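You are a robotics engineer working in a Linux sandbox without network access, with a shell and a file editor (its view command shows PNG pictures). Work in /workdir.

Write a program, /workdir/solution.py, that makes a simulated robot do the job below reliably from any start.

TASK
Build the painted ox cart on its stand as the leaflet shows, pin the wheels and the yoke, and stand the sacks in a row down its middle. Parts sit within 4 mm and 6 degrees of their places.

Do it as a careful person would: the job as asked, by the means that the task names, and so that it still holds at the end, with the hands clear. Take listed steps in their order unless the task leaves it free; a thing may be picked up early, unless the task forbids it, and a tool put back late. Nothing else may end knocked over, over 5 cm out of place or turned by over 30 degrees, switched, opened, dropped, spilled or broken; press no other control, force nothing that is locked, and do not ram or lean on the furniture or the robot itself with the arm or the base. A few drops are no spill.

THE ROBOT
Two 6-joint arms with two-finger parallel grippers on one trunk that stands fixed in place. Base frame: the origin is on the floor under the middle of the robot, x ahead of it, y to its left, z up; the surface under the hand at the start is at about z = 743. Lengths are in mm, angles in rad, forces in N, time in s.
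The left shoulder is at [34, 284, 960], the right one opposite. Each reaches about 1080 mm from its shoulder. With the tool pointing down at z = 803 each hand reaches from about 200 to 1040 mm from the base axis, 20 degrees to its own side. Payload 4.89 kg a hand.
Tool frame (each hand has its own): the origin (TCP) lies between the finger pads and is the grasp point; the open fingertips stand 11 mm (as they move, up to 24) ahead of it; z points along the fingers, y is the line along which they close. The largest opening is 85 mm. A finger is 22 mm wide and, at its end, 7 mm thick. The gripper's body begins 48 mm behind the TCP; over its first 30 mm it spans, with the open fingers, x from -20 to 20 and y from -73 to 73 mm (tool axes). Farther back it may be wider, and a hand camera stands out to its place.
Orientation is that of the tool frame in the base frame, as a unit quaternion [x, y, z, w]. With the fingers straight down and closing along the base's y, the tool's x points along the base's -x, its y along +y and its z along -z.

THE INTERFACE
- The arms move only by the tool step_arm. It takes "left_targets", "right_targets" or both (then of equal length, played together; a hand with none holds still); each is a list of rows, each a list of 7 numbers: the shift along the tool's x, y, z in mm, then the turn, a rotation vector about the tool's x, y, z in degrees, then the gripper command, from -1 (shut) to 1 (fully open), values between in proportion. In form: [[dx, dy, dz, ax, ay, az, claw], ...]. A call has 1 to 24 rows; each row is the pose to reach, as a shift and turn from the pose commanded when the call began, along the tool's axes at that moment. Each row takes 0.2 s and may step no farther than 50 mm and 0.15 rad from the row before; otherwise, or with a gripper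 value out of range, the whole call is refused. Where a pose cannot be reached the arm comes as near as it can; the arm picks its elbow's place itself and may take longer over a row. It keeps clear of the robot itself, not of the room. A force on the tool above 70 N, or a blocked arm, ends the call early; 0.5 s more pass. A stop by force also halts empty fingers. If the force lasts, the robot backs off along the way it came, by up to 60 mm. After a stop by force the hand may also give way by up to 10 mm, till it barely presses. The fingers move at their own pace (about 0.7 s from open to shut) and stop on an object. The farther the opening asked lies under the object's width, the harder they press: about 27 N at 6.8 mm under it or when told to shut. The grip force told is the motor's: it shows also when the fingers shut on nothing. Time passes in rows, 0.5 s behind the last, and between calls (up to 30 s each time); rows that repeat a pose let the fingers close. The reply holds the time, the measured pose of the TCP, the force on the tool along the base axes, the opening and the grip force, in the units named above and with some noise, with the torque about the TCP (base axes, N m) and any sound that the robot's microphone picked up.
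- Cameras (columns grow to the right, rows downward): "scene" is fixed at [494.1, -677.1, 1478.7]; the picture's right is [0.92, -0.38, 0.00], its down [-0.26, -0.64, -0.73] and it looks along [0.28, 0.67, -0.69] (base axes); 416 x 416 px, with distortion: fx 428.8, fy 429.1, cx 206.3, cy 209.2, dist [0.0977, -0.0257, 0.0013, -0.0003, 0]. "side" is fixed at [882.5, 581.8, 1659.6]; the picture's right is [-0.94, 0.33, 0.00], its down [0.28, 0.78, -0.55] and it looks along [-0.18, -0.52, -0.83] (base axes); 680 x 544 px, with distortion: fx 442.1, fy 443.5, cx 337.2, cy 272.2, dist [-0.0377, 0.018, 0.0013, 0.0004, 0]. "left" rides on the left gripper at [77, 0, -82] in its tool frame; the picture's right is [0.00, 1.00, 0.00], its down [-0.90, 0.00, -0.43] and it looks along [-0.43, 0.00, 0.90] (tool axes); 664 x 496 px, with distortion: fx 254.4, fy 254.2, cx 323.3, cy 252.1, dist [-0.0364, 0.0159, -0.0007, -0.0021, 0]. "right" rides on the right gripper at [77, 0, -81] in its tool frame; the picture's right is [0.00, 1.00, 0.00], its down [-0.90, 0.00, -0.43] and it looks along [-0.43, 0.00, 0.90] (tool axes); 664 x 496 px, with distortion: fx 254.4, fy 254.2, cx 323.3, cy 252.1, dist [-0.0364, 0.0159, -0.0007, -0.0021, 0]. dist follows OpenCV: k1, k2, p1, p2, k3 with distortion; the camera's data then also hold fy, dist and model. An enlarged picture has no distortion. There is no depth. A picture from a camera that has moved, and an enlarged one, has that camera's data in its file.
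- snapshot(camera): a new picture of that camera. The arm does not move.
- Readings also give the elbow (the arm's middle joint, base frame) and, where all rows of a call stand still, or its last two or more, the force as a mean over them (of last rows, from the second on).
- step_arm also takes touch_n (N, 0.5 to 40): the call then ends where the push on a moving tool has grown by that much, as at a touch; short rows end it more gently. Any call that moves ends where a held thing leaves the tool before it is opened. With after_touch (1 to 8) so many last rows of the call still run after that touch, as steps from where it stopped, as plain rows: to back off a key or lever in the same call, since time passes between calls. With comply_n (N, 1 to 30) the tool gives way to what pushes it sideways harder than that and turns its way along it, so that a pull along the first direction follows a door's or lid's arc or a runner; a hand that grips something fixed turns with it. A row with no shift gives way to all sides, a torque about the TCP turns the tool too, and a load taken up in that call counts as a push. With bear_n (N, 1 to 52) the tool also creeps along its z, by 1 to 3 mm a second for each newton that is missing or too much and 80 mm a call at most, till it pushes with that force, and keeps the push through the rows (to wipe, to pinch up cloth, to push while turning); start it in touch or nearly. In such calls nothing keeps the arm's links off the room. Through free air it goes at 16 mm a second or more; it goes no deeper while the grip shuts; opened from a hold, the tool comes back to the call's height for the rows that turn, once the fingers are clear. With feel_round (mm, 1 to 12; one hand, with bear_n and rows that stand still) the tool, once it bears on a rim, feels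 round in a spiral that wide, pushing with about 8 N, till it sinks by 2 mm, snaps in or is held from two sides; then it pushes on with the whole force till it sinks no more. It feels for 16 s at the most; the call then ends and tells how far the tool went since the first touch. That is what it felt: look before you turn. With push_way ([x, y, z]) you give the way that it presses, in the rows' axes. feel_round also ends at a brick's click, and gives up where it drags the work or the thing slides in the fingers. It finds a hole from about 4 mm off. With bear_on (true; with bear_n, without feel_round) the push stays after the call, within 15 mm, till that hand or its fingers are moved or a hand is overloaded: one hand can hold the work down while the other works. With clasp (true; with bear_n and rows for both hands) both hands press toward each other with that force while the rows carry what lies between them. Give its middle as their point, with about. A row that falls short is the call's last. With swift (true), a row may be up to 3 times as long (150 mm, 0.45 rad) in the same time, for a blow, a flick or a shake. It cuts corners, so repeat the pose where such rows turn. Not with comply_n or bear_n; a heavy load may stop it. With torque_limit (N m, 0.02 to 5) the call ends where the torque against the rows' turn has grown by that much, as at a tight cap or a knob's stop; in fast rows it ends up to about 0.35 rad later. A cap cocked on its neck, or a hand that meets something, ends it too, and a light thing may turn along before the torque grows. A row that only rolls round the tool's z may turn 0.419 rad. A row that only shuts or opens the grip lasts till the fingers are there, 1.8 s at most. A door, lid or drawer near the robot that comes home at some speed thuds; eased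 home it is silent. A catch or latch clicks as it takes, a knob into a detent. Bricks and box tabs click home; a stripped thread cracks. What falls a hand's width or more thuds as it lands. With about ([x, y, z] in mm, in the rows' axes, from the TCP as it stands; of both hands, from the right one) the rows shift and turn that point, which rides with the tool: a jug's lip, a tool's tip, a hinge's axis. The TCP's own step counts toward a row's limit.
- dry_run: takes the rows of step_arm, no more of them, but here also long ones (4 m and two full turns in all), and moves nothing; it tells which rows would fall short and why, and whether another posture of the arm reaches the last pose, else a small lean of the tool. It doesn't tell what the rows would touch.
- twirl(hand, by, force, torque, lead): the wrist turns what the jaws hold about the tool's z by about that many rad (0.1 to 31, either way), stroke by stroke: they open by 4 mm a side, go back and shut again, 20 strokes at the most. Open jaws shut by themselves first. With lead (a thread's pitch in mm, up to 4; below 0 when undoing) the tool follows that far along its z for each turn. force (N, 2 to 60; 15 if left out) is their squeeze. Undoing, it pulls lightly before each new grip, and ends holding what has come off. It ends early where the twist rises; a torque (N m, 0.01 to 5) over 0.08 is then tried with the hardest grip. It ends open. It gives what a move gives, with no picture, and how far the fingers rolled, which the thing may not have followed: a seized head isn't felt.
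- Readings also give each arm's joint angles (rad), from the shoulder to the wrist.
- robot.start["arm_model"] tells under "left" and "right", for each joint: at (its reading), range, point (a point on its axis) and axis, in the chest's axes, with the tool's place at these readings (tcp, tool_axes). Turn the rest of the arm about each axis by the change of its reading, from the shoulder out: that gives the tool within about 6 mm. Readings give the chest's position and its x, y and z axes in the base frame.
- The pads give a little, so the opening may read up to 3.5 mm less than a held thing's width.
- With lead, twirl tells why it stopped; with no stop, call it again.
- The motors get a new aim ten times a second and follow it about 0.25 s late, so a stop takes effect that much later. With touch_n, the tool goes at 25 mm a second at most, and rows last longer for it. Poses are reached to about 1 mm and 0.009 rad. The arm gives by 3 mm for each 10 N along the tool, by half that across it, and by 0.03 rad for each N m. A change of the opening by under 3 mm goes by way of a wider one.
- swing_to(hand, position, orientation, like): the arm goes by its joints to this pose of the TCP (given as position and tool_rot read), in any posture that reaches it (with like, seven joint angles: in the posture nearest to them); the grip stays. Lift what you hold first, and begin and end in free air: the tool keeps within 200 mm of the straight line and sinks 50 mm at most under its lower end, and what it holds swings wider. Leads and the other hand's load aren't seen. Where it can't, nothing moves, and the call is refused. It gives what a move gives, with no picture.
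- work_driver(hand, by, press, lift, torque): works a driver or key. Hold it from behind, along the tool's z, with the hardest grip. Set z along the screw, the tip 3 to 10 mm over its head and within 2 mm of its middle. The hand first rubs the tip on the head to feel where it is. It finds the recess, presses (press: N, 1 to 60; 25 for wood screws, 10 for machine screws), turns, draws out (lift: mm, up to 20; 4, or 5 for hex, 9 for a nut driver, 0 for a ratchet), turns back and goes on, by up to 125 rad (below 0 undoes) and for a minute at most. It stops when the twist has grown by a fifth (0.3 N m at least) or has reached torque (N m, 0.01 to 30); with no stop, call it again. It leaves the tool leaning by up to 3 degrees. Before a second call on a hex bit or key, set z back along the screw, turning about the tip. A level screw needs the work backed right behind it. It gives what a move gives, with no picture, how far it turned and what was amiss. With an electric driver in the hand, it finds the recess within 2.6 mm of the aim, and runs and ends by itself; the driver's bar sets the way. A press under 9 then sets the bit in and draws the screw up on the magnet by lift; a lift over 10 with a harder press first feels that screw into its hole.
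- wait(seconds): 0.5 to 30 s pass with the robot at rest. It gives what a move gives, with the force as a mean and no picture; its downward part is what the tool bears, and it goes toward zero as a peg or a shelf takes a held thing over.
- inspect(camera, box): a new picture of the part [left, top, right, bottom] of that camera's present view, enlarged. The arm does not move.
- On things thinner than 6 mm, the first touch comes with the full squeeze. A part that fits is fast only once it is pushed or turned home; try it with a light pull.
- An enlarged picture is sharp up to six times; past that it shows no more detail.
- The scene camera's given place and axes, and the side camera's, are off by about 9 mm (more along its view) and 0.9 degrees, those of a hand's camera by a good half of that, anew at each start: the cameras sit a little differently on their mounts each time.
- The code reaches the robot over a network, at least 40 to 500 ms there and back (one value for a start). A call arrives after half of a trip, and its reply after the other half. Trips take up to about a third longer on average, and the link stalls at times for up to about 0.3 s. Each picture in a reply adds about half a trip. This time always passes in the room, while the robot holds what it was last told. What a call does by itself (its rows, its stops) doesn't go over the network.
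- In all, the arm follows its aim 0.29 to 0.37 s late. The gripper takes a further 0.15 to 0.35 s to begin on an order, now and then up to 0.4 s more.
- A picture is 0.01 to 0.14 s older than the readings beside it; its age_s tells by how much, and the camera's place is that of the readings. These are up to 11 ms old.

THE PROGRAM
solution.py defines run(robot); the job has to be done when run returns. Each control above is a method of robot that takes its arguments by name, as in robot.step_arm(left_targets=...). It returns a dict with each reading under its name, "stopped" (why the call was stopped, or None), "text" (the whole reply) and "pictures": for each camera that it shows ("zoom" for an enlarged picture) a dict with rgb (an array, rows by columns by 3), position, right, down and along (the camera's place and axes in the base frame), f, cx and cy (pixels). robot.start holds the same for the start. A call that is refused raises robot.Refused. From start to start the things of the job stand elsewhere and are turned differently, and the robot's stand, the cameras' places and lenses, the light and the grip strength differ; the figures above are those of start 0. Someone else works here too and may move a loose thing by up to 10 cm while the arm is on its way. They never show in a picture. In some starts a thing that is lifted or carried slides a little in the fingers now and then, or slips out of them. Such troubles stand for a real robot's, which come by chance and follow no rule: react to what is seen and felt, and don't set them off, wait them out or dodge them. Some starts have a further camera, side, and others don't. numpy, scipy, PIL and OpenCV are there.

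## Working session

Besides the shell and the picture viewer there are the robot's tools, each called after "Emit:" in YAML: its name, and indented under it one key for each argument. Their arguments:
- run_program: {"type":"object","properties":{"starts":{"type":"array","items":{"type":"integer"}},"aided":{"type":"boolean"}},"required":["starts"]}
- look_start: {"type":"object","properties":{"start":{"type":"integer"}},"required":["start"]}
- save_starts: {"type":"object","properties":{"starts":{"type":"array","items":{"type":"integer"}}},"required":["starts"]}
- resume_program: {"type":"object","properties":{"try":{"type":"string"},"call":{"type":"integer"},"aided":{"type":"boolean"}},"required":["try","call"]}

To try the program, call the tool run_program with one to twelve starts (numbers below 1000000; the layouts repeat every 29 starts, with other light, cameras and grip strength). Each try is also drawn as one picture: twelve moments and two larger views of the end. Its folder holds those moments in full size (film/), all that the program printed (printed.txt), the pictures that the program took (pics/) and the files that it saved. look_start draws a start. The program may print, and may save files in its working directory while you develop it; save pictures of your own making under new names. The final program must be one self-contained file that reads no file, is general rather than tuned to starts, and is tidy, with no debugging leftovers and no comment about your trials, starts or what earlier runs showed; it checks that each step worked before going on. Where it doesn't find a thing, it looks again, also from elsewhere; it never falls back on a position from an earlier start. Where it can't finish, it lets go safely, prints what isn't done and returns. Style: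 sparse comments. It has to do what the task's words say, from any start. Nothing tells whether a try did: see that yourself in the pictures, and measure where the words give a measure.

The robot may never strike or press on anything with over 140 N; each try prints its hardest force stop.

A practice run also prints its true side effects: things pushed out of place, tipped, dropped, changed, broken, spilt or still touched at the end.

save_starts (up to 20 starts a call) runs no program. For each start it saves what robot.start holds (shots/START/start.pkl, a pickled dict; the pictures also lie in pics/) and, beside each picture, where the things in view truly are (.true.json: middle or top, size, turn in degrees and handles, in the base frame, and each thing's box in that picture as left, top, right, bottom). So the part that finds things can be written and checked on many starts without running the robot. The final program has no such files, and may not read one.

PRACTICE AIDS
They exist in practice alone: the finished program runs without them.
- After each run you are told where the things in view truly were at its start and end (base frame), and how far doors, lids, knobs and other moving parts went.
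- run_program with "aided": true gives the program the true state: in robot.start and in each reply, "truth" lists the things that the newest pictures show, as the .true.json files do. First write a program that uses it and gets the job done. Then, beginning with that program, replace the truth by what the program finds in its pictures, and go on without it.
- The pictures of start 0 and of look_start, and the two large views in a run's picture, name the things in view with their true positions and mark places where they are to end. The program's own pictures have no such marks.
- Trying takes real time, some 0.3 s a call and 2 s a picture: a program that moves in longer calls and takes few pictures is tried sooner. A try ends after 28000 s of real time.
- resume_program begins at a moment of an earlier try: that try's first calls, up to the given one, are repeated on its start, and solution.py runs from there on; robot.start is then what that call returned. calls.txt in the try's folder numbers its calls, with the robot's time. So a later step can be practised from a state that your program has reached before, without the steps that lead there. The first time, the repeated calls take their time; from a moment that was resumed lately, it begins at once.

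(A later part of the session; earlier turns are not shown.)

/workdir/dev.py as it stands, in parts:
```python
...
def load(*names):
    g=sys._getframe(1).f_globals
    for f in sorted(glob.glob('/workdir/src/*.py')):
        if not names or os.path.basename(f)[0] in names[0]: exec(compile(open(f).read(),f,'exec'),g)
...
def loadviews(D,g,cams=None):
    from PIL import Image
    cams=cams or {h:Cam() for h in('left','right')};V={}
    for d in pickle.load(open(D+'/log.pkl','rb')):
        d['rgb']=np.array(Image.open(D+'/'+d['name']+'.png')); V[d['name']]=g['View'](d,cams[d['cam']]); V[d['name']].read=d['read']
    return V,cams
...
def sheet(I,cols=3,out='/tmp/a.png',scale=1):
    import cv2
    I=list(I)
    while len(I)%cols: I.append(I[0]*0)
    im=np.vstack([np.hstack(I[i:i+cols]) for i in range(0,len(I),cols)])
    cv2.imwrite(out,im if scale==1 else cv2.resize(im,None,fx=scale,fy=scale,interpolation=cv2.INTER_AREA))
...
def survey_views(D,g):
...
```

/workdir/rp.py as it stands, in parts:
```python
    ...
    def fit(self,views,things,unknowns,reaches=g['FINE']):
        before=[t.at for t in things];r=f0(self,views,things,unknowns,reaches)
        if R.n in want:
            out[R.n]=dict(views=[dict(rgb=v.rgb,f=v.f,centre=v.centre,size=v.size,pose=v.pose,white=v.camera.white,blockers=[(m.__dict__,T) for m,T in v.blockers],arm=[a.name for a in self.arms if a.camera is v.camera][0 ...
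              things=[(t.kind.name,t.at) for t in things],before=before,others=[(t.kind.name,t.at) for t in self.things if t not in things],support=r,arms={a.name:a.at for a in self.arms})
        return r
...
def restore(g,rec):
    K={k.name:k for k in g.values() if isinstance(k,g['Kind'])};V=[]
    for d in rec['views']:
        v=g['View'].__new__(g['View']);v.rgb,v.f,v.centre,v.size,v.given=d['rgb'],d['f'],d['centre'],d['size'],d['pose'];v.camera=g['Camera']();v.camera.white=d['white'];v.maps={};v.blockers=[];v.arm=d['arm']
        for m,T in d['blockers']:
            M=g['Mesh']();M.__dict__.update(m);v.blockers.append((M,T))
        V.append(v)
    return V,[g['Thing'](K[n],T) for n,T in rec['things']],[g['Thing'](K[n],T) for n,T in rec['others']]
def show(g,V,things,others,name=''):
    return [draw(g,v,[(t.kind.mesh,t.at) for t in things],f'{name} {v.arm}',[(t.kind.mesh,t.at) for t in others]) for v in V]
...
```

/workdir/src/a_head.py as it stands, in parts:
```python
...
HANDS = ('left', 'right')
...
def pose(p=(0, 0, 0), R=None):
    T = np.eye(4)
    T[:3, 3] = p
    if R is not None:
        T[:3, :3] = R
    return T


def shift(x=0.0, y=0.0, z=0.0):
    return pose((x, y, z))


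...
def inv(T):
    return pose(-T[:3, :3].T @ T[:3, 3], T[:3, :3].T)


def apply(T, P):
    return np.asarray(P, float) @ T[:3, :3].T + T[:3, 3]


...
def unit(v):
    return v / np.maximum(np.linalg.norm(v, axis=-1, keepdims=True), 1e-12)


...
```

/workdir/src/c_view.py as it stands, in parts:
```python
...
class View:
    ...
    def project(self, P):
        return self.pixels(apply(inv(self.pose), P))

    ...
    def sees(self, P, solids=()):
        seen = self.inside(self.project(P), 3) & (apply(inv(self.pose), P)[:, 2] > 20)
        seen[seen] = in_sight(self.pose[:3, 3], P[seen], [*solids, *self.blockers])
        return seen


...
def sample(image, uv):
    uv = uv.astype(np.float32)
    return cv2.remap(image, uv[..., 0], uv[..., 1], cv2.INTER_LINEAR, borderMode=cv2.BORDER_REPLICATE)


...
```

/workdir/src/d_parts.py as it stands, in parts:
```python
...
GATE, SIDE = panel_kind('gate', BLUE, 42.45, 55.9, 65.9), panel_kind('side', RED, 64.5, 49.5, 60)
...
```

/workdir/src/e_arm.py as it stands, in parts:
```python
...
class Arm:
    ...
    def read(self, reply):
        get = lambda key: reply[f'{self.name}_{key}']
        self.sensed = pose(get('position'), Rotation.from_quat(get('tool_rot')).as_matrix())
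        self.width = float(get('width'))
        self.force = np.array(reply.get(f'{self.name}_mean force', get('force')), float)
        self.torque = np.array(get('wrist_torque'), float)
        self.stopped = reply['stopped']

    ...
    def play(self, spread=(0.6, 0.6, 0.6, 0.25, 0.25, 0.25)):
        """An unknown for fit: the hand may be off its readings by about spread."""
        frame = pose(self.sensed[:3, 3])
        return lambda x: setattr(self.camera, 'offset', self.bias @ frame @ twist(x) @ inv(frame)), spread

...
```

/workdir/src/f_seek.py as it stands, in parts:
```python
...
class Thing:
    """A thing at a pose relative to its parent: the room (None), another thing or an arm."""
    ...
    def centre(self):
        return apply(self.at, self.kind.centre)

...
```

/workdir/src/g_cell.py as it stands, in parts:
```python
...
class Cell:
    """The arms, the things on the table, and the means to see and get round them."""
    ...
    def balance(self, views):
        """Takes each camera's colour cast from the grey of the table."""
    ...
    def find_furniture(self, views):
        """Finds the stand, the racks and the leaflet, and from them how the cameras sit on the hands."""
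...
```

```bash
cd /workdir && ls runs; ls runs/011*; cat runs/011*/notes.txt | cut -c1-220 | head -70
```

```text
003_start0
004_start0
005_start0
006_start0
007_start1
008_start0
009_start0
010_start0
010_start1
010_start11
010_start12
010_start2
010_start20
010_start21
010_start3
010_start5
010_start7
011_start0
calls.txt
film
film.png
notes.txt
pics
printed.txt
replies.pkl
solution.py
20 43s survey [[stand [849 6.38 852]] [rack [767 264 759]] [rack [802 -278 759]] [leaflet [1073 51 882]] [yoke [864 435 757]] [sack [581 -335 772]] [sack [606 -232 772]] [sack [594 -164 772]] [pin [733 399 749]] [pin [55
25 74s looked for pin [[701 -262 784] [0 0 1] [-0.32 0.69 0.61]]
29 85s looked for pin [[552 -38 749] [0.13 0.99 -0] [0.07 0.9 0.32]]
33 95s looked for pin [[733 399 750] [0.86 -0.51 -0] [0.47 -0.03 0.8]]
33 95s == stake left 1.69 [664 194 810] -> [925 44 898] z [0.02 0.5 -0.87] [0.49 -0.07 -0.87] 6 6 0
36 107s sight stake [0.92 0.82 0.78 0.82] [-1.11 -0.39 0.02 0.01 0.01 0.22]
39 114s grip 20 [0.37 0.61 -0.72 0.08 -0.08 0.11] [0.82 0.01 0.08]
44 123s gauge 1 [0.94 0.76] in hand [-1.12 -0.55 -0.03 0.34 0.48 -0.42] holder [0.14 0.38 0.02]
48 130s gauge 2 [0.88 0.82] in hand [-0.38 -0.63 -0.55 0.38 -0.04 -0.27] holder [-0.32 -0.13 0.01]
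51 136s insert 0 off [-0.14 0.05 0.19 -0.44 -0.01 -0.16] short 0.59 False then [-0.43 -0.2 0 -0.44 0.1 -0.16] [-0.5 0.2 2.9] [0.04 -0.02 0.02]
55 140s confirm [0.91 0.84] [-0.29 -0.17 0.34 -0.12 0.24 -0.09]
55 140s == stake right 1.48 [682 -312 810] -> [911 -51 898] z [0.47 -0.18 -0.87] [0.49 -0.07 -0.87] 6 6 0
57 146s sight stake [0.97 0.87 0.77 0.83] [0.3 -0.65 0.01 -0.12 -0.03 -0.2]
60 153s grip 20 [-1.05 0.09 0.28 0 0.06 0.08] [0.16 0.11 0.06]
66 169s gauge 1 [0.83 0.89] in hand [1.01 -0.92 -1.07 -0.39 0.28 -0.13] holder [0.01 -0.22 0.1]
70 176s gauge 2 [0.89 0.83] in hand [1.56 -0.72 -1.4 -0.63 0.14 -0.48] holder [-0.34 0.32 0.09]
75 183s insert 0 off [-0.53 -0.16 -0.15 -0.01 0.08 0.25] short 0.34 False then [-0.09 -0.24 0 -0.11 -0.04 0.28] [-0.4 0.2 3] [0 -0.01 -0.02]
79 187s confirm [0.84 0.82] [0.07 -0.04 0.37 -0.12 0.12 0.34]
79 187s == stake left 0.43 [671 345 810] -> [786 64 898] z [0 -0 -1] [0 -0 -1] 6 6 0
81 192s sight stake [0.91 0.75 0.58 0.72] [0.3 0.49 -0.01 0.09 -0.07 0.13]
84 199s grip 20.2 [0.01 -0.05 -0.62 -0.18 0.33 -0.03] [0.13 0.07 0.1]
90 214s gauge 1 [0.8 0.93] in hand [-1.27 -0.38 0.73 -0.04 0.42 -0.13] holder [0.39 0.56 -0.11]
95 224s gauge 2 [0.89 0.93] in hand [-0.38 -0.17 0.14 -0.09 -0.06 -0.72] holder [0.02 -0.14 -0.01]
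100 231s insert 0 off [-0.27 -0.2 -0.16 0.42 -0 0.33] short 0.44 False then [-0.2 0.02 0 0.42 -0 0.33] [-0.1 0.2 3.1] [0.01 0.03 -0.02]
104 235s confirm [0.9 0.94] [0.09 -0.04 0.07 0.05 -0.05 0.2]
104 235s == stake right 0.56 [736 -172 810] -> [772 -31 898] z [0 0 -1] [0 -0 -1] 6 6 0
107 242s sight stake [0.94 0.65 0.56 0.79] [0.17 1.07 0.02 -0 -0.2 0.02]
110 249s grip 19.6 [-0.79 -0.43 -0.31 -0.16 -0.18 -0.34] [0.2 -0.05 0.01]
115 261s gauge 1 [0.86 0.94] in hand [-1 -0.5 0.74 0.15 0.68 -0.11] holder [-0.31 0.25 -0.06]
120 271s gauge 2 [0.89 0.88] in hand [-0.36 -1.07 -0.13 -0.2 0.43 -0.72] holder [-0.19 -0.34 0.02]
125 278s insert 0 off [-0.73 -0.02 -0.65 -0.09 0.2 0.24] short 0.35 False then [-0.35 0.04 0 -0.08 0.08 0.24] [-0.1 0.1 3.4] [0.01 -0.01 -0.01]
129 282s confirm [0.84 0.91] [-0.4 0.09 0.01 0.09 0.04 0.28]
129 282s == gate right 3.56 [757 -260 789] -> [917 -3.63 891] z [-0.26 -0.66 -0.71] [0.1 0.7 -0.71] 6 6 0
131 288s sight gate [0.96] [-0.48 0.22 -0.01 -0.09 0.02 0.03]
134 294s grip 6 [-0.03 -0.07 -0.14 -0.04 0.18 -0.13] [0.75 -0.58 0.27]
139 308s gauge 1 [0.63 0.85 0.57 0.4] in hand [0.21 0.49 1 -0.04 0.99 -0.67] holder [0.75 0 -0.01]
143 313s gauge 2 [0.69 0.87 0.74 0.83] in hand [-0.45 0.17 -2.87 -0.31 -2.54 -1.16] holder [-0.56 -0.35 0.09]
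146 318s insert 0 off [-0.13 0.22 -0.08 -0.09 -0.23 -0.11] short 71 True then [-0.25 0.33 -0.01 0.07 0.17 -0.11] [0 -0.6 1.5] [-0.02 -0.03 0]
149 319s gauge 2 [0.67 0.83 0.72 0.82] in hand [-0.87 0.21 -3.96 -0.72 -3 -1.41] holder [-0.16 0.14 -0.05]
151 322s insert 1 off [-0.16 0.02 -0 0.06 0.18 -0.18] short 70 True then [-0.5 0.04 -0.06 0.24 0.7 -0.1] [0.1 0 0.8] [0.02 0 0]
157 329s insert 2 off [0.26 0.23 -0.89 0.08 0.08 0.23] short 70 True then [-0.04 0.21 -0.05 0.12 0.52 0.4] [0 -0.7 1.3] [0.05 0.04 0.01]
163 336s insert 3 off [0.13 0.05 0.72 0.11 0 -0.1] short 70 True then [0.55 0.9 -0.02 0.2 0.26 -0.07] [0.2 0.4 0.4] [0.01 -0.02 0.03]
166 340s insert 4 off [0.02 0.13 0.13 0.1 -0.19 -0.2] short 70 True then [-0.36 0.82 -0.03 0.16 0.36 -0.32] [-0.2 0.3 0.9] [0.07 -0.03 0]
172 347s insert 5 off [0.13 -0.6 0.69 0.18 0.34 -0.19] short 70 True then [0.12 -0.57 -0.07 0.29 0.79 0.23] [-0.3 0.1 0.7] [0.02 0.01 -0.03]
175 348s gauge 2 [0.7 0.85 0.68 0.79] in hand [-1.7 0.6 -4.7 -0.71 -2.79 -1.24] holder [0.04 0.02 -0.03]
180 354s insert 6 off [-0.27 -0.35 0.49 -0.2 -0.09 0.06] short 71 True then [-0.4 -0.25 -0.04 -0.05 0.32 0.06] [0.4 0.3 1.4] [0.05 0.01 -0.01]
186 361s insert 7 off [0.09 -0.32 0.76 -0.08 0.21 0.14] short 70 True then [0.56 -0.36 -0.07 0.04 0.58 0.1] [0.5 0.6 1] [0.01 0 -0.02]
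190 365s insert 8 off [0.21 -0.19 -0.03 -0.09 0.08 0.2] short 70 True then [0.58 0.48 -0.05 0.03 0.45 0.65] [0.4 0.8 1.2] [0.03 0 -0.02]
193 369s insert 9 off [0.14 0.02 0.2 -0.04 -0.17 -0.21] short 71 True then [0.07 0.23 -0.01 0.02 0.12 0.58] [0 -0.3 0.1] [0.04 0 0]
196 373s insert 10 off [0.05 0.02 0.16 0.08 0.17 0.28] short 70 True then [-0.81 0.15 -0.06 0.16 0.58 -0.84] [0.3 -0.3 0.9] [0.05 -0.01 0.03]
202 380s insert 11 off [-0.08 0.45 -0.83 0.05 0.06 0.14] short 70 True then [-0.77 -0.33 -0.06 0.09 0.5 -0.8] [0.1 -0.3 1.2] [0.04 0.01 0.01]
205 384s mishap
207 385s gauge 1 [0.81 0.8 0 0.23] in hand [-1.53 0.54 3.33 -0.81 -2.79 -1.12] holder [0.66 0.22 0.02]
212 392s gauge 2 [0.61 0.86 0.73 0.84] in hand [-0.82 0.19 -1.3 -0.47 -3.84 -1.7] holder [-0.19 -0.23 0.03]
217 399s insert 0 off [-0.44 0.16 -0.45 0.1 -0.18 -0.13] short 68 True then [-0.68 -0.01 -0.01 0.29 0.27 -0.23] [0.5 0.2 1.3] [0.04 -0.04 0.01]
220 400s gauge 2 [0.67 0.79 0.64 0.85] in hand [-0.46 0.48 -3.87 -0.53 -2.93 -1.47] holder [-0.1 -0.05 -0.04]
225 406s insert 1 off [-0.54 -0.23 0.09 -0.11 0.08 0.03] short 70 True then [-0.4 -0.08 -0.05 -0.08 0.59 0.18] [-0.2 0.2 1.1] [0.03 0.02 0.04]
231 413s insert 2 off [0.51 -0.05 0.61 -0.12 -0.11 0.1] short 70 True then [-0.27 -0.4 -0.05 -0.05 0.51 -0.37] [0.7 -0.6 0.9] [0.06 -0.03 0]
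234 417s insert 3 off [-0.14 -0.1 0.11 -0.17 -0.1 -0.04] short 71 True then [0.3 -0.11 -0.02 -0.01 0.24 0.69] [0 0.7 1.9] [0.04 0.03 -0.02]
240 424s insert 4 off [-0.47 0.11 -0.62 -0.13 0.15 0.19] short 70 True then [0.27 0.01 -0.06 0.09 0.64 0.18] [-0.5 -0.5 -0.1] [0.02 0 0]
246 431s insert 5 off [0.43 -0.13 0.59 -0.1 0.07 0.07] short 71 True then [-0.32 0.69 -0.05 0.01 0.52 -0.22] [-0.1 -0.1 0.4] [0.05 -0.01 -0.04]
249 432s gauge 2 [0.69 0.85 0.68 0.8] in hand [-1.07 0.35 -4.36 -0.75 -3.06 -1.38] holder [-0.22 0.09 -0.03]
251 435s insert 6 off [0.05 0.02 0.19 0.03 -0.04 0.13] short 70 True then [-0.7 0.1 -0.05 0.14 0.48 0.06] [0.1 -0.8 1.5] [-0.05 -0.04 -0.03]
254 439s insert 7 off [-0.02 0.15 0 0.13 -0.11 -0.03] short 70 True then [1.25 1.02 -0.05 0.19 0.51 -0.24] [0.3 -0.1 0.3] [0.03 -0.01 0.01]
260 446s insert 8 off [-0.81 -0.08 -0.11 0.14 -0.04 0.03] short 71 True then [-0.94 -0.85 -0.04 0.15 0.36 -0.75] [0 -0.1 0.7] [0.03 -0.01 0.03]
266 453s insert 9 off [-0.22 0.49 0.41 0.11 -0.24 -0.19] short 70 True then [-0.87 0.32 -0.02 0.12 0.23 0.17] [-0.1 0.2 1.2] [0.04 -0.02 -0.02]
272 460s insert 10 off [-0.4 -0.74 -0.03 0.11 0.21 -0.04] short 70 True then [-0.23 -0.2 -0.03 0.17 0.29 1.3] [0 -0.1 1] [0 -0.01 0.01]
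278 467s insert 11 off [-0.02 -0.07 0.3 -0 -0.14 0.12] short 70 True then [0.08 0.24 -0.03 0.19 0.31 0.13] [0.7 -0.1 0.3] [0.04 -0.01 0.01]
281 470s mishap
284 481s gauge 1 [0.75 0.94] in hand [-0.27 0.6 4.64 -0.89 -2.25 -1.16] holder [-0.1 0.15 -0.04]
```

```bash
cd /workdir && cat > /tmp/s1.py <<'E'
from rp import *
load()
out=pickle.load(open('/tmp/fits.pkl','rb'))
I=[]
for n in (139,143):
    V,T,O=restore(globals(),out[n])
    for v in V:
        I.append(np.clip(v.rgb[...,::-1],0,255).astype(np.uint8))
print(len(I))
I.append(show(globals(),*restore(globals(),out[143]))[1])
sheet(I,2)
E
./py /tmp/s1.py
```

```text
3Traceback (most recent call last):
  File "/tmp/s1.py", line 11, in <module>
    sheet(I,2)
    ~~~~~^^^^^
  File "/workdir/dev.py", line 28, in sheet
    im=np.vstack([np.hstack(I[i:i+cols]) for i in range(0,len(I),cols)])
                  ~~~~~~~~~^^^^^^^^^^^^^
    return _nx.concatenate(arrs, 1, dtype=dtype, casting=casting)
           ~~~~~~~~~~~~~~~^^^^^^^^^^^^^^^^^^^^^^^^^^^^^^^^^^^^^^^
ValueError: all the input array dimensions except for the concatenation axis must match exactly, but along dimension 0, the array at index 0 has size 498 and the array at index 1 has size 496
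```

View /tmp/a.png

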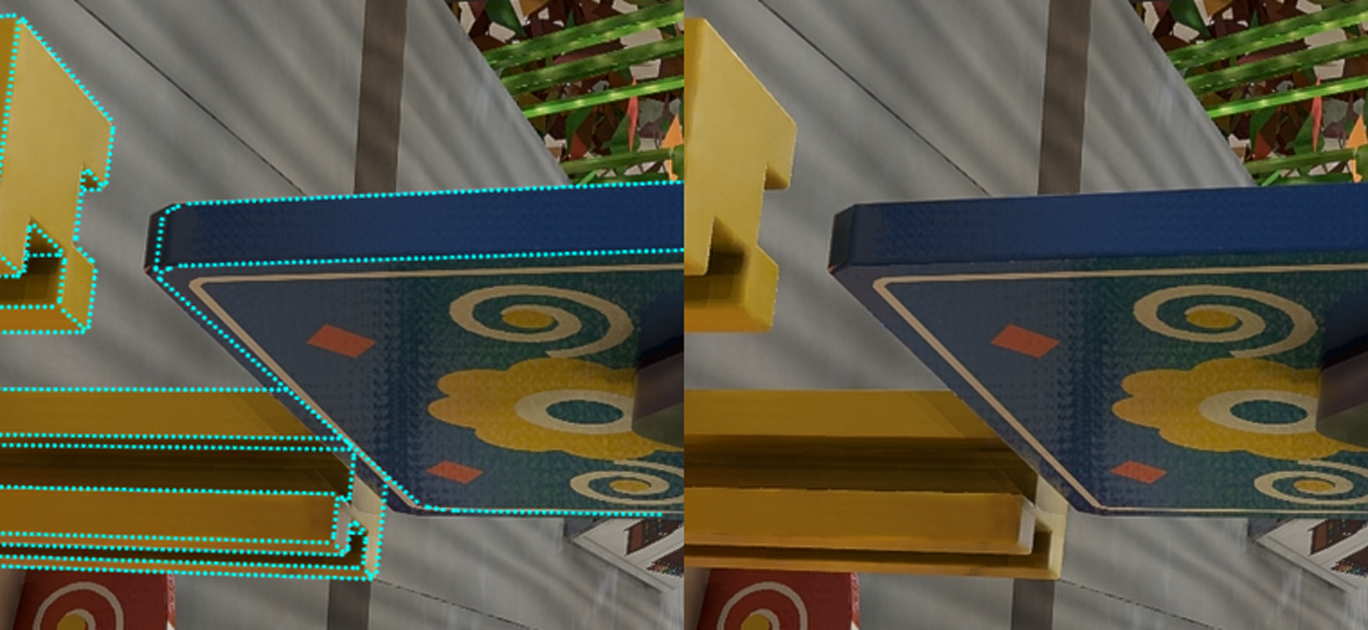

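```bash
cd /workdir && python3 - <<'E'
import re
s=open('dev.py').read()
s=s.replace("    I=list(I)\n","    I=[np.pad(im,((0,max(0,496-im.shape[0])),(0,max(0,664-im.shape[1])),(0,0)))[:496,:664] for im in I]\n")
open('dev.py','w').write(s)
E
./py /tmp/s1.py
```

```text
3
```

View /tmp/a.png

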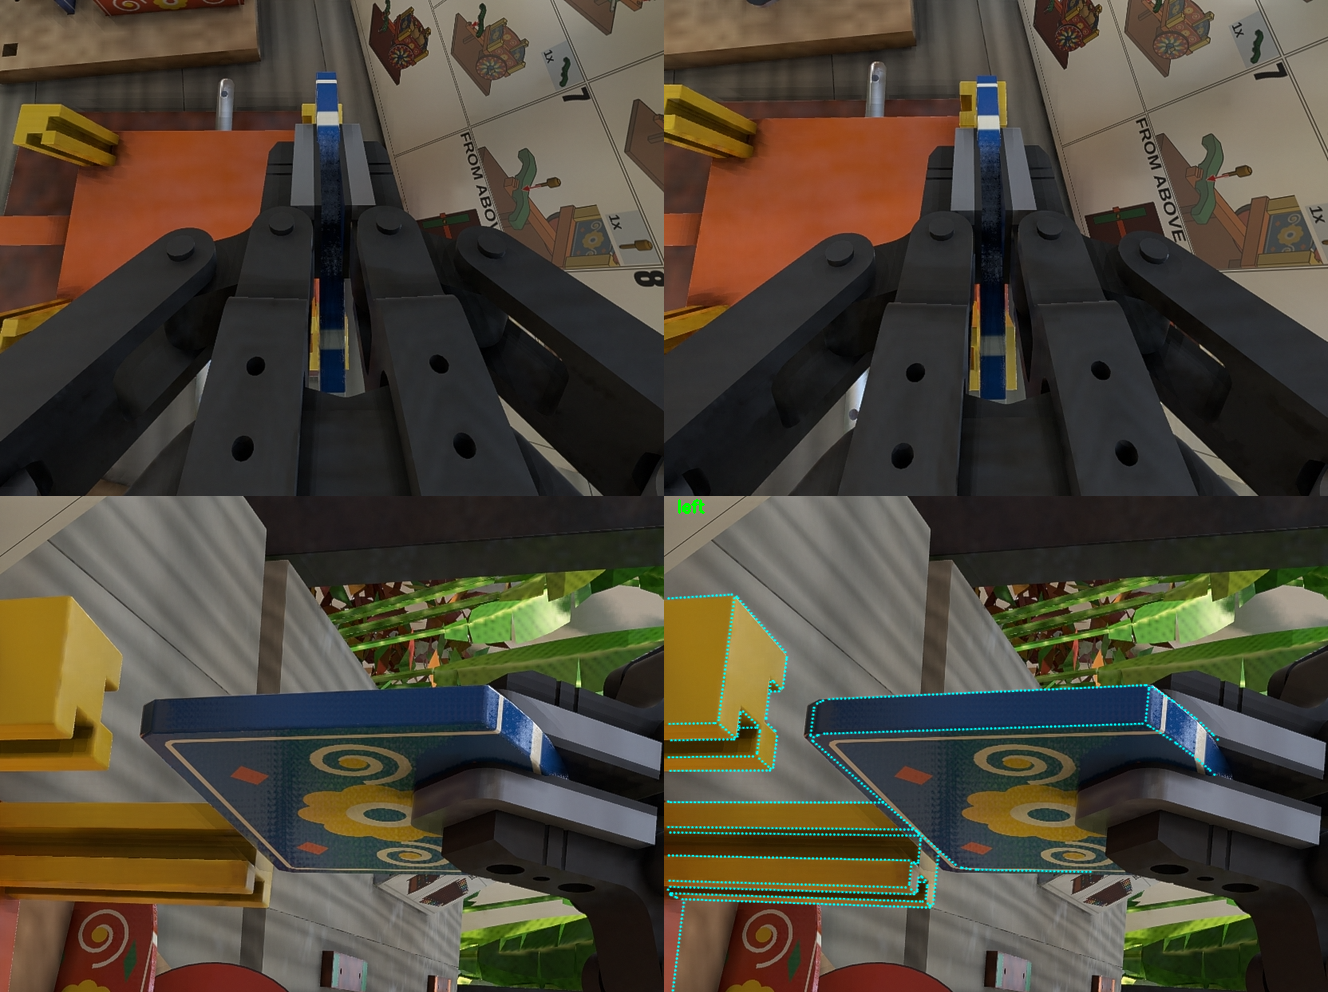

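```bash
cd /workdir && for d in runs/00[4-9]*; do echo $d; ls $d | grep -v '^film' | tr '\n' ' ' | cut -c1-900; echo; done; tail -22 runs/011*/notes.txt | cut -c1-200; cat runs/011*/printed.txt | tail -20
```

```text
runs/004_start0
calls.txt leaf.png leaf0.png leaf1.png leaf10.png leaf11.png leaf12.png leaf13.png leaf14.png leaf15.png leaf2.png leaf3.png leaf4.png leaf5.png leaf6.png leaf7.png leaf8.png leaf9.png log.pkl pics printed.txt solution.py 

runs/005_start0
calls.txt k0.png k0a.png log.pkl p0.png p0a.png pics printed.txt r0.png r0a.png r0b.png r0c.png r0d.png r0e.png r0f.png r1.png r1a.png rr0.png rr0a.png rr0b.png rr0c.png s0.png s0a.png s0h.png s0z.png s1.png s1a.png s1h.png s1z.png s2.png s2t.png s3.png s3a.png s4.png s4a.png s5.png s5t.png solution.py y0.png y0a.png y0b.png 

runs/006_start0
calls.txt log.pkl p0.png p0a.png pics printed.txt r0.png r0a.png r0b.png r0c.png r0d.png r0e.png r0f.png r1.png r1a.png s0.png s0a.png s0h.png s0z.png s1.png s1h.png s1z.png s2.png s2t.png s2z.png s3.png s3a.png s3h.png s3z.png s4.png s4a.png s4h.png s4z.png s5.png s5t.png s5z.png s6.png s6t.png s6z.png solution.py y0.png y0a.png y0b.png 

runs/007_start1
calls.txt pics printed.txt solution.py 

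runs/008_start0
c0.png c1.png c2.png c3.png calls.txt d0.png d1.png d2.png d3.png g0.png g0z.png g1z.png g2own.png g2z.png g2zz.png g3own.png g3z.png log.pkl pics printed.txt solution.py 

runs/009_start0
c0.png c1.png c2.png c3.png calls.txt d0.png d1.png d2.png d3.png g0.png g0z.png g1z.png g2own.png g2z.png g2zz.png g3own.png gaa.png gab.png gaown.png gaownz.png k0.png k1.png log.pkl pics printed.txt solution.py sta.png stb.png sti.png stown.png stownz.png yoa.png yob.png yoc.png yoown.png yoownz.png 

389 624s mishap
391 626s gauge 1 [0.53 0.89 0 0.14] in hand [-15.84 1.85 -0.2 -0.06 31 -3.26] holder [-0.17 0.19 -0]
391 626s mishap
391 626s mishap
394 637s gauge 1 [0.61 0.91] in hand [-14.96 1.99 8.39 -0.04 31 -3.22] holder [-0.13 -0.01 0.01]
399 645s gauge 2 [0.31 0.96] in hand [-16.79 2.05 7.86 0.09 31 -3.43] holder [0.3 -0.01 0.02]
401 648s mishap
401 648s mishap
401 648s mishap
403 650s gauge 1 [0.6 0.92] in hand [-14.78 1.94 8.53 0.07 31 -3.32] holder [-0.04 -0.01 0.01]
407 654s gauge 2 [0.29 0.96] in hand [-16.46 1.91 9.28 0.21 31 -3.43] holder [0.07 -0.19 0]
409 658s mishap
409 658s mishap
409 658s mishap
411 660s gauge 1 [0.6 0.92] in hand [-14.73 1.88 8.66 0.11 31 -3.36] holder [-0.13 0.01 -0.01]
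415 663s gauge 2 [0.27 0.96] in hand [-21.67 2.05 10.26 0.08 30 -3.25] holder [0.26 0.09 0]
417 667s mishap
417 667s mishap
419 669s gauge 1 [0.54 0.92] in hand [-14.63 2.03 8.75 0.16 30 -3.29] holder [-0.18 -0.01 0.02]
423 673s gauge 2 [0.27 0.96] in hand [-16.54 2.05 9.45 0.37 30 -3.24] holder [0.09 -0.06 -0.01]
427 678s gauge 1 [0.55 0.92] in hand [-14.66 2.05 8.83 0.16 30 -3.25] holder [-0.15 0 -0]
431 682s gauge 2 [0.29 0.96] in hand [-21.64 2.33 8.07 0.59 30 -2.85] holder [0.23 0.02 0]
Trying again: the gate does not go in.
Trying again: the gate does not go in.
Trying again: the gate does not go in.
Trying again: the gate cannot be put there as it is held.
Trying again: the gate cannot be put there as it is held.
Trying again: the gate is not seen in the hand.
Trying again: the gate cannot be put there as it is held.
Trying again: the gate cannot be put there as it is held.
Trying again: the gate is not seen in the hand.
Trying again: the gate cannot be put there as it is held.
Trying again: the gate cannot be put there as it is held.
Trying again: the gate is not seen in the hand.
Trying again: the gate cannot be put there as it is held.
Trying again: the gate is not seen in the hand.
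Trying again: the gate is not seen in the hand.
Not done: gate, gate, side, side, wheel, wheel, wheel pin, wheel pin, yoke, yoke pin, sack, sack, sack
```

```bash
cd /workdir && cat > /tmp/s2.py <<'E'
from dev import *
import cv2
I=[]
for n in ('006_start0/r0a','006_start0/r0c','006_start0/r0e','009_start0/gaa','009_start0/gab','005_start0/rr0b'):
    im=cv2.imread(f'runs/{n}.png');cv2.putText(im,n,(4,16),0,.55,(0,255,0),2);I.append(im)
sheet(I,3,scale=.7)
E
./py /tmp/s2.py
```

```text
(no output)
```

View /tmp/a.png

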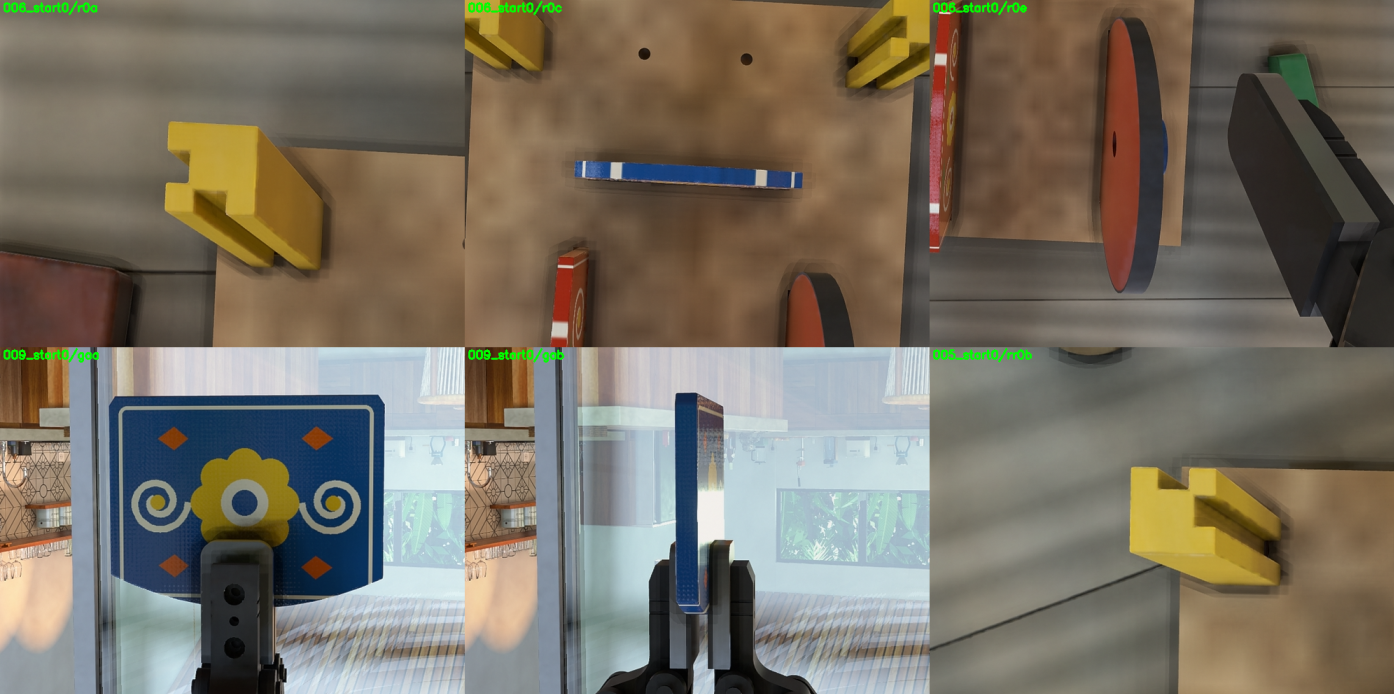

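```bash
cd /workdir && cat > /tmp/s3.py <<'E'
from dev import *
import cv2
load()
g=globals()
im=cv2.imread('runs/009_start0/gaa.png').astype(np.float32)
V,c=loadviews('runs/009_start0',g);v=V['gaa']
r=v.read;print(r.keys() if hasattr(r,'keys') else r)
def toolpose(h): return pose(r[h+'_position'],Rotation.from_quat(r[h+'_tool_rot']).as_matrix())
best=None
for h in HANDS:
  for z in (-5,0,5):
    t=Thing(GATE,toolpose(h)@shift(z=z)@inv(GATE.grasps[0].T))
    s=fit([v],[t],[t.play((8,8,8,2,2,2))],[],(10,6,4,2,1,.5))
    print(h,z,s)
    if best is None or s[0]>best[0]: best=(s[0],t.at)
T=best[1];side=np.sign(apply(inv(T),v.pose[:3,3])[1])
xs=np.arange(-46,46,.1);zs=np.arange(70,-4,-.1)
P=np.stack([xs[None]+0*zs[:,None],np.full((len(zs),len(xs)),2.95*side),zs[:,None]+0*xs[None]],-1)
R=sample(v.rgb,v.project(apply(T,P)))
prof=R[(zs>8)&(zs<20)].mean(0)[:,1]
for a,b in((-44,-35),(35,44)):
    k=(xs>a)&(xs<b);print([(round(x,1),int(p)) for x,p in zip(xs[k][::3],prof[k][::3])])
prof=R[:,np.abs(xs)<10].mean(1)[:,1];k=zs<7;print([(round(x,1),int(p)) for x,p in zip(zs[k][::3],prof[k][::3])])
# side from 011 survey
from rp import *
A,W=survey_views('runs/010_start0',g)
cell=Cell.__new__(Cell);cell.arms=list(A.values());cell.things=[];cell.balance(W);print(cell.find_furniture(W))
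I=[]
for kind,half in((SIDE,68),(GATE,46)):
 xs=np.arange(-half,half,.2);zs=np.arange(70,-4,-.2)
 for t in cell.things:
  if t.kind is kind:
    T=t.at
    for side in (1,-1):
        P=np.stack([xs[None]+0*zs[:,None],np.full((len(zs),len(xs)),2.95*side),zs[:,None]+0*xs[None]],-1)
        def q(v):
            d=v.pose[:3,3]-t.centre;return side*unit(d)@T[:3,1]/np.linalg.norm(d)*v.sees(t.centre[None])[0]
        v=max(W,key=q);I.append(sample(v.rgb,v.project(apply(T,P)))[...,::-1].clip(0,255).astype(np.uint8))
sheet(I[:4],2,scale=.8)
E
./py /tmp/s3.py
```

```text
dict_keys(['left', 'right'])Traceback (most recent call last):
  File "/tmp/s3.py", line 12, in <module>
    t=Thing(GATE,toolpose(h)@shift(z=z)@inv(GATE.grasps[0].T))
                 ~~~~~~~~^^^
  File "/tmp/s3.py", line 8, in toolpose
    def toolpose(h): return pose(r[h+'_position'],Rotation.from_quat(r[h+'_tool_rot']).as_matrix())
                                 ~^^^^^^^^^^^^^^^
KeyError: 'left_position'
```

View /tmp/a.png

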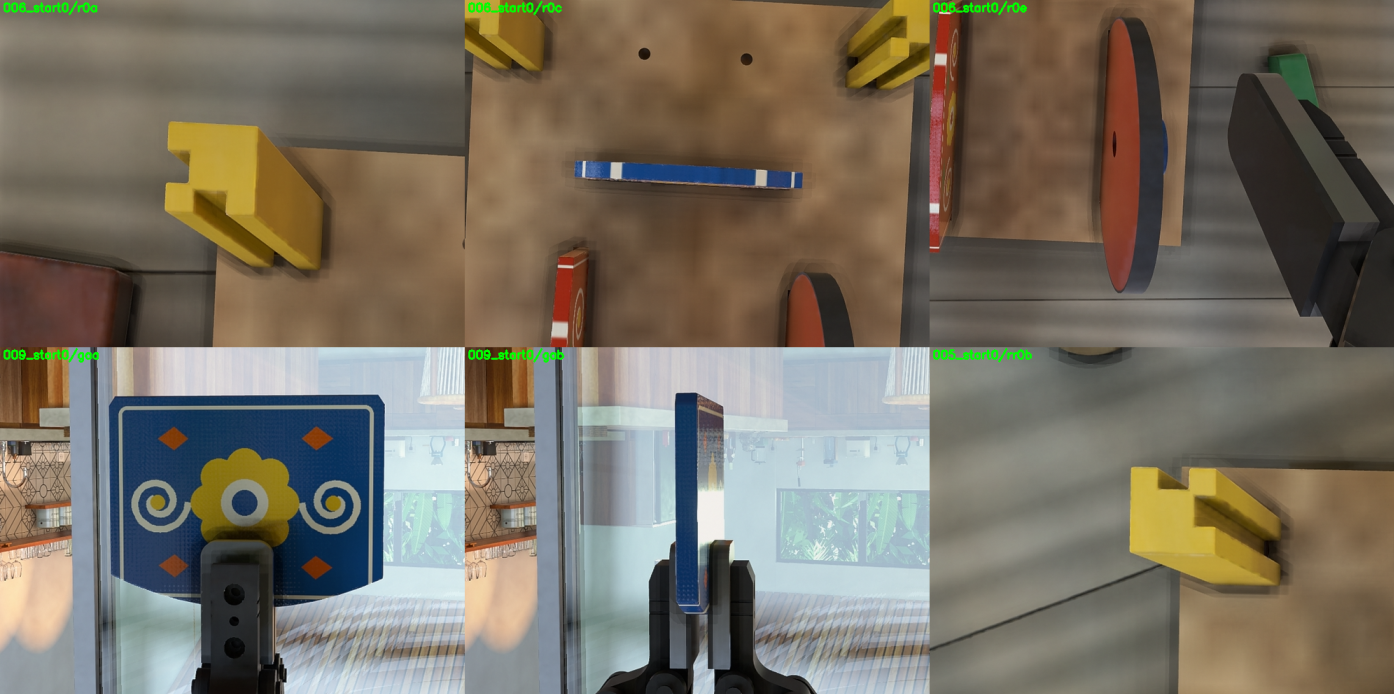

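```bash
cd /workdir && python3 - <<'E'
s=open('/tmp/s3.py').read()
s=s.replace("r=v.read;print(r.keys() if hasattr(r,'keys') else r)","r=v.read;print(r['left'])")
s=s.replace("def toolpose(h): return pose(r[h+'_position'],Rotation.from_quat(r[h+'_tool_rot']).as_matrix())","def toolpose(h): return r[h] if isinstance(r[h],np.ndarray) else r[h][0]")
open('/tmp/s3.py','w').write(s)
E
./py /tmp/s3.py
```

```text
(array([[  -0.97,    0.26,   -0.  ,  699.5 ],
       [   0.26,    0.97,    0.  ,  149.6 ],
       [   0.  ,    0.  ,   -1.  , 1019.2 ],
       [   0.  ,    0.  ,    0.  ,    1.  ]]), 6.0)
left -5 [np.float64(0.6545982159004009)]
left 0 [np.float64(0.8995454172608713)]
left 5 [np.float64(0.8995421071531912)]
right -5 [np.float64(0.27840118408203124)]
right 0 [np.float64(0.5122283935546875)]
right 5 [np.float64(0.30497672341086646)]
[(np.float64(-44.0), 218), (np.float64(-43.7), 217), (np.float64(-43.4), 217), (np.float64(-43.1), 217), (np.float64(-42.8), 226), (np.float64(-42.5), 150), (np.float64(-42.2), 52), (np.float64(-41.9), 56), (np.float64(-41.6), 55), (np.float64(-41.3), 56), (np.float64(-41.0), 55), (np.float64(-40.7), 57), (np.float64(-40.4), 56), (np.float64(-40.1), 54), (np.float64(-39.8), 54), (np.float64(-39.5), 53), (np.float64(-39.2), 131), (np.float64(-38.9), 165), (np.float64(-38.6), 160), (np.float64(-38.3), 164), (np.float64(-38.0), 86), (np.float64(-37.7), 52), (np.float64(-37.4), 55), (np.float64(-37.1), 55), (np.float64(-36.8), 55), (np.float64(-36.5), 53), (np.float64(-36.2), 54), (np.float64(-35.9), 55), (np.float64(-35.6), 56), (np.float64(-35.3), 53)]
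[(np.float64(35.0), 56), (np.float64(35.3), 55), (np.float64(35.6), 55), (np.float64(35.9), 56), (np.float64(36.2), 57), (np.float64(36.5), 58), (np.float64(36.8), 56), (np.float64(37.1), 55), (np.float64(37.4), 57), (np.float64(37.7), 59), (np.float64(38.0), 55), (np.float64(38.3), 112), (np.float64(38.6), 161), (np.float64(38.9), 155), (np.float64(39.2), 160), (np.float64(39.5), 99), (np.float64(39.8), 50), (np.float64(40.1), 57), (np.float64(40.4), 59), (np.float64(40.7), 57), (np.float64(41.0), 55), (np.float64(41.3), 56), (np.float64(41.6), 58), (np.float64(41.9), 59), (np.float64(42.2), 55), (np.float64(42.5), 115), (np.float64(42.8), 159), (np.float64(43.1), 155), (np.float64(43.4), 157), (np.float64(43.7), 157)]
[(np.float64(6.9), 53), (np.float64(6.6), 53), (np.float64(6.3), 55), (np.float64(6.0), 53), (np.float64(5.7), 53), (np.float64(5.4), 53), (np.float64(5.1), 54), (np.float64(4.8), 54), (np.float64(4.5), 52), (np.float64(4.2), 121), (np.float64(3.9), 154), (np.float64(3.6), 148), (np.float64(3.3), 158), (np.float64(3.0), 83), (np.float64(2.7), 50), (np.float64(2.4), 52), (np.float64(2.1), 53), (np.float64(1.8), 52), (np.float64(1.5), 52), (np.float64(1.2), 52), (np.float64(0.9), 52), (np.float64(0.6), 53), (np.float64(0.3), 45), (np.float64(0.0), 118), (np.float64(-0.3), 223), (np.float64(-0.6), 210), (np.float64(-0.9), 211), (np.float64(-1.2), 211), (np.float64(-1.5), 211), (np.float64(-1.8), 211), (np.float64(-2.1), 211), (np.float64(-2.4), 211), (np.float64(-2.7), 211), (np.float64(-3.0), 211), (np.float64(-3.3), 211), (np.float64(-3.6), 211), (np.float64(-3.9), 212)]
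True
```

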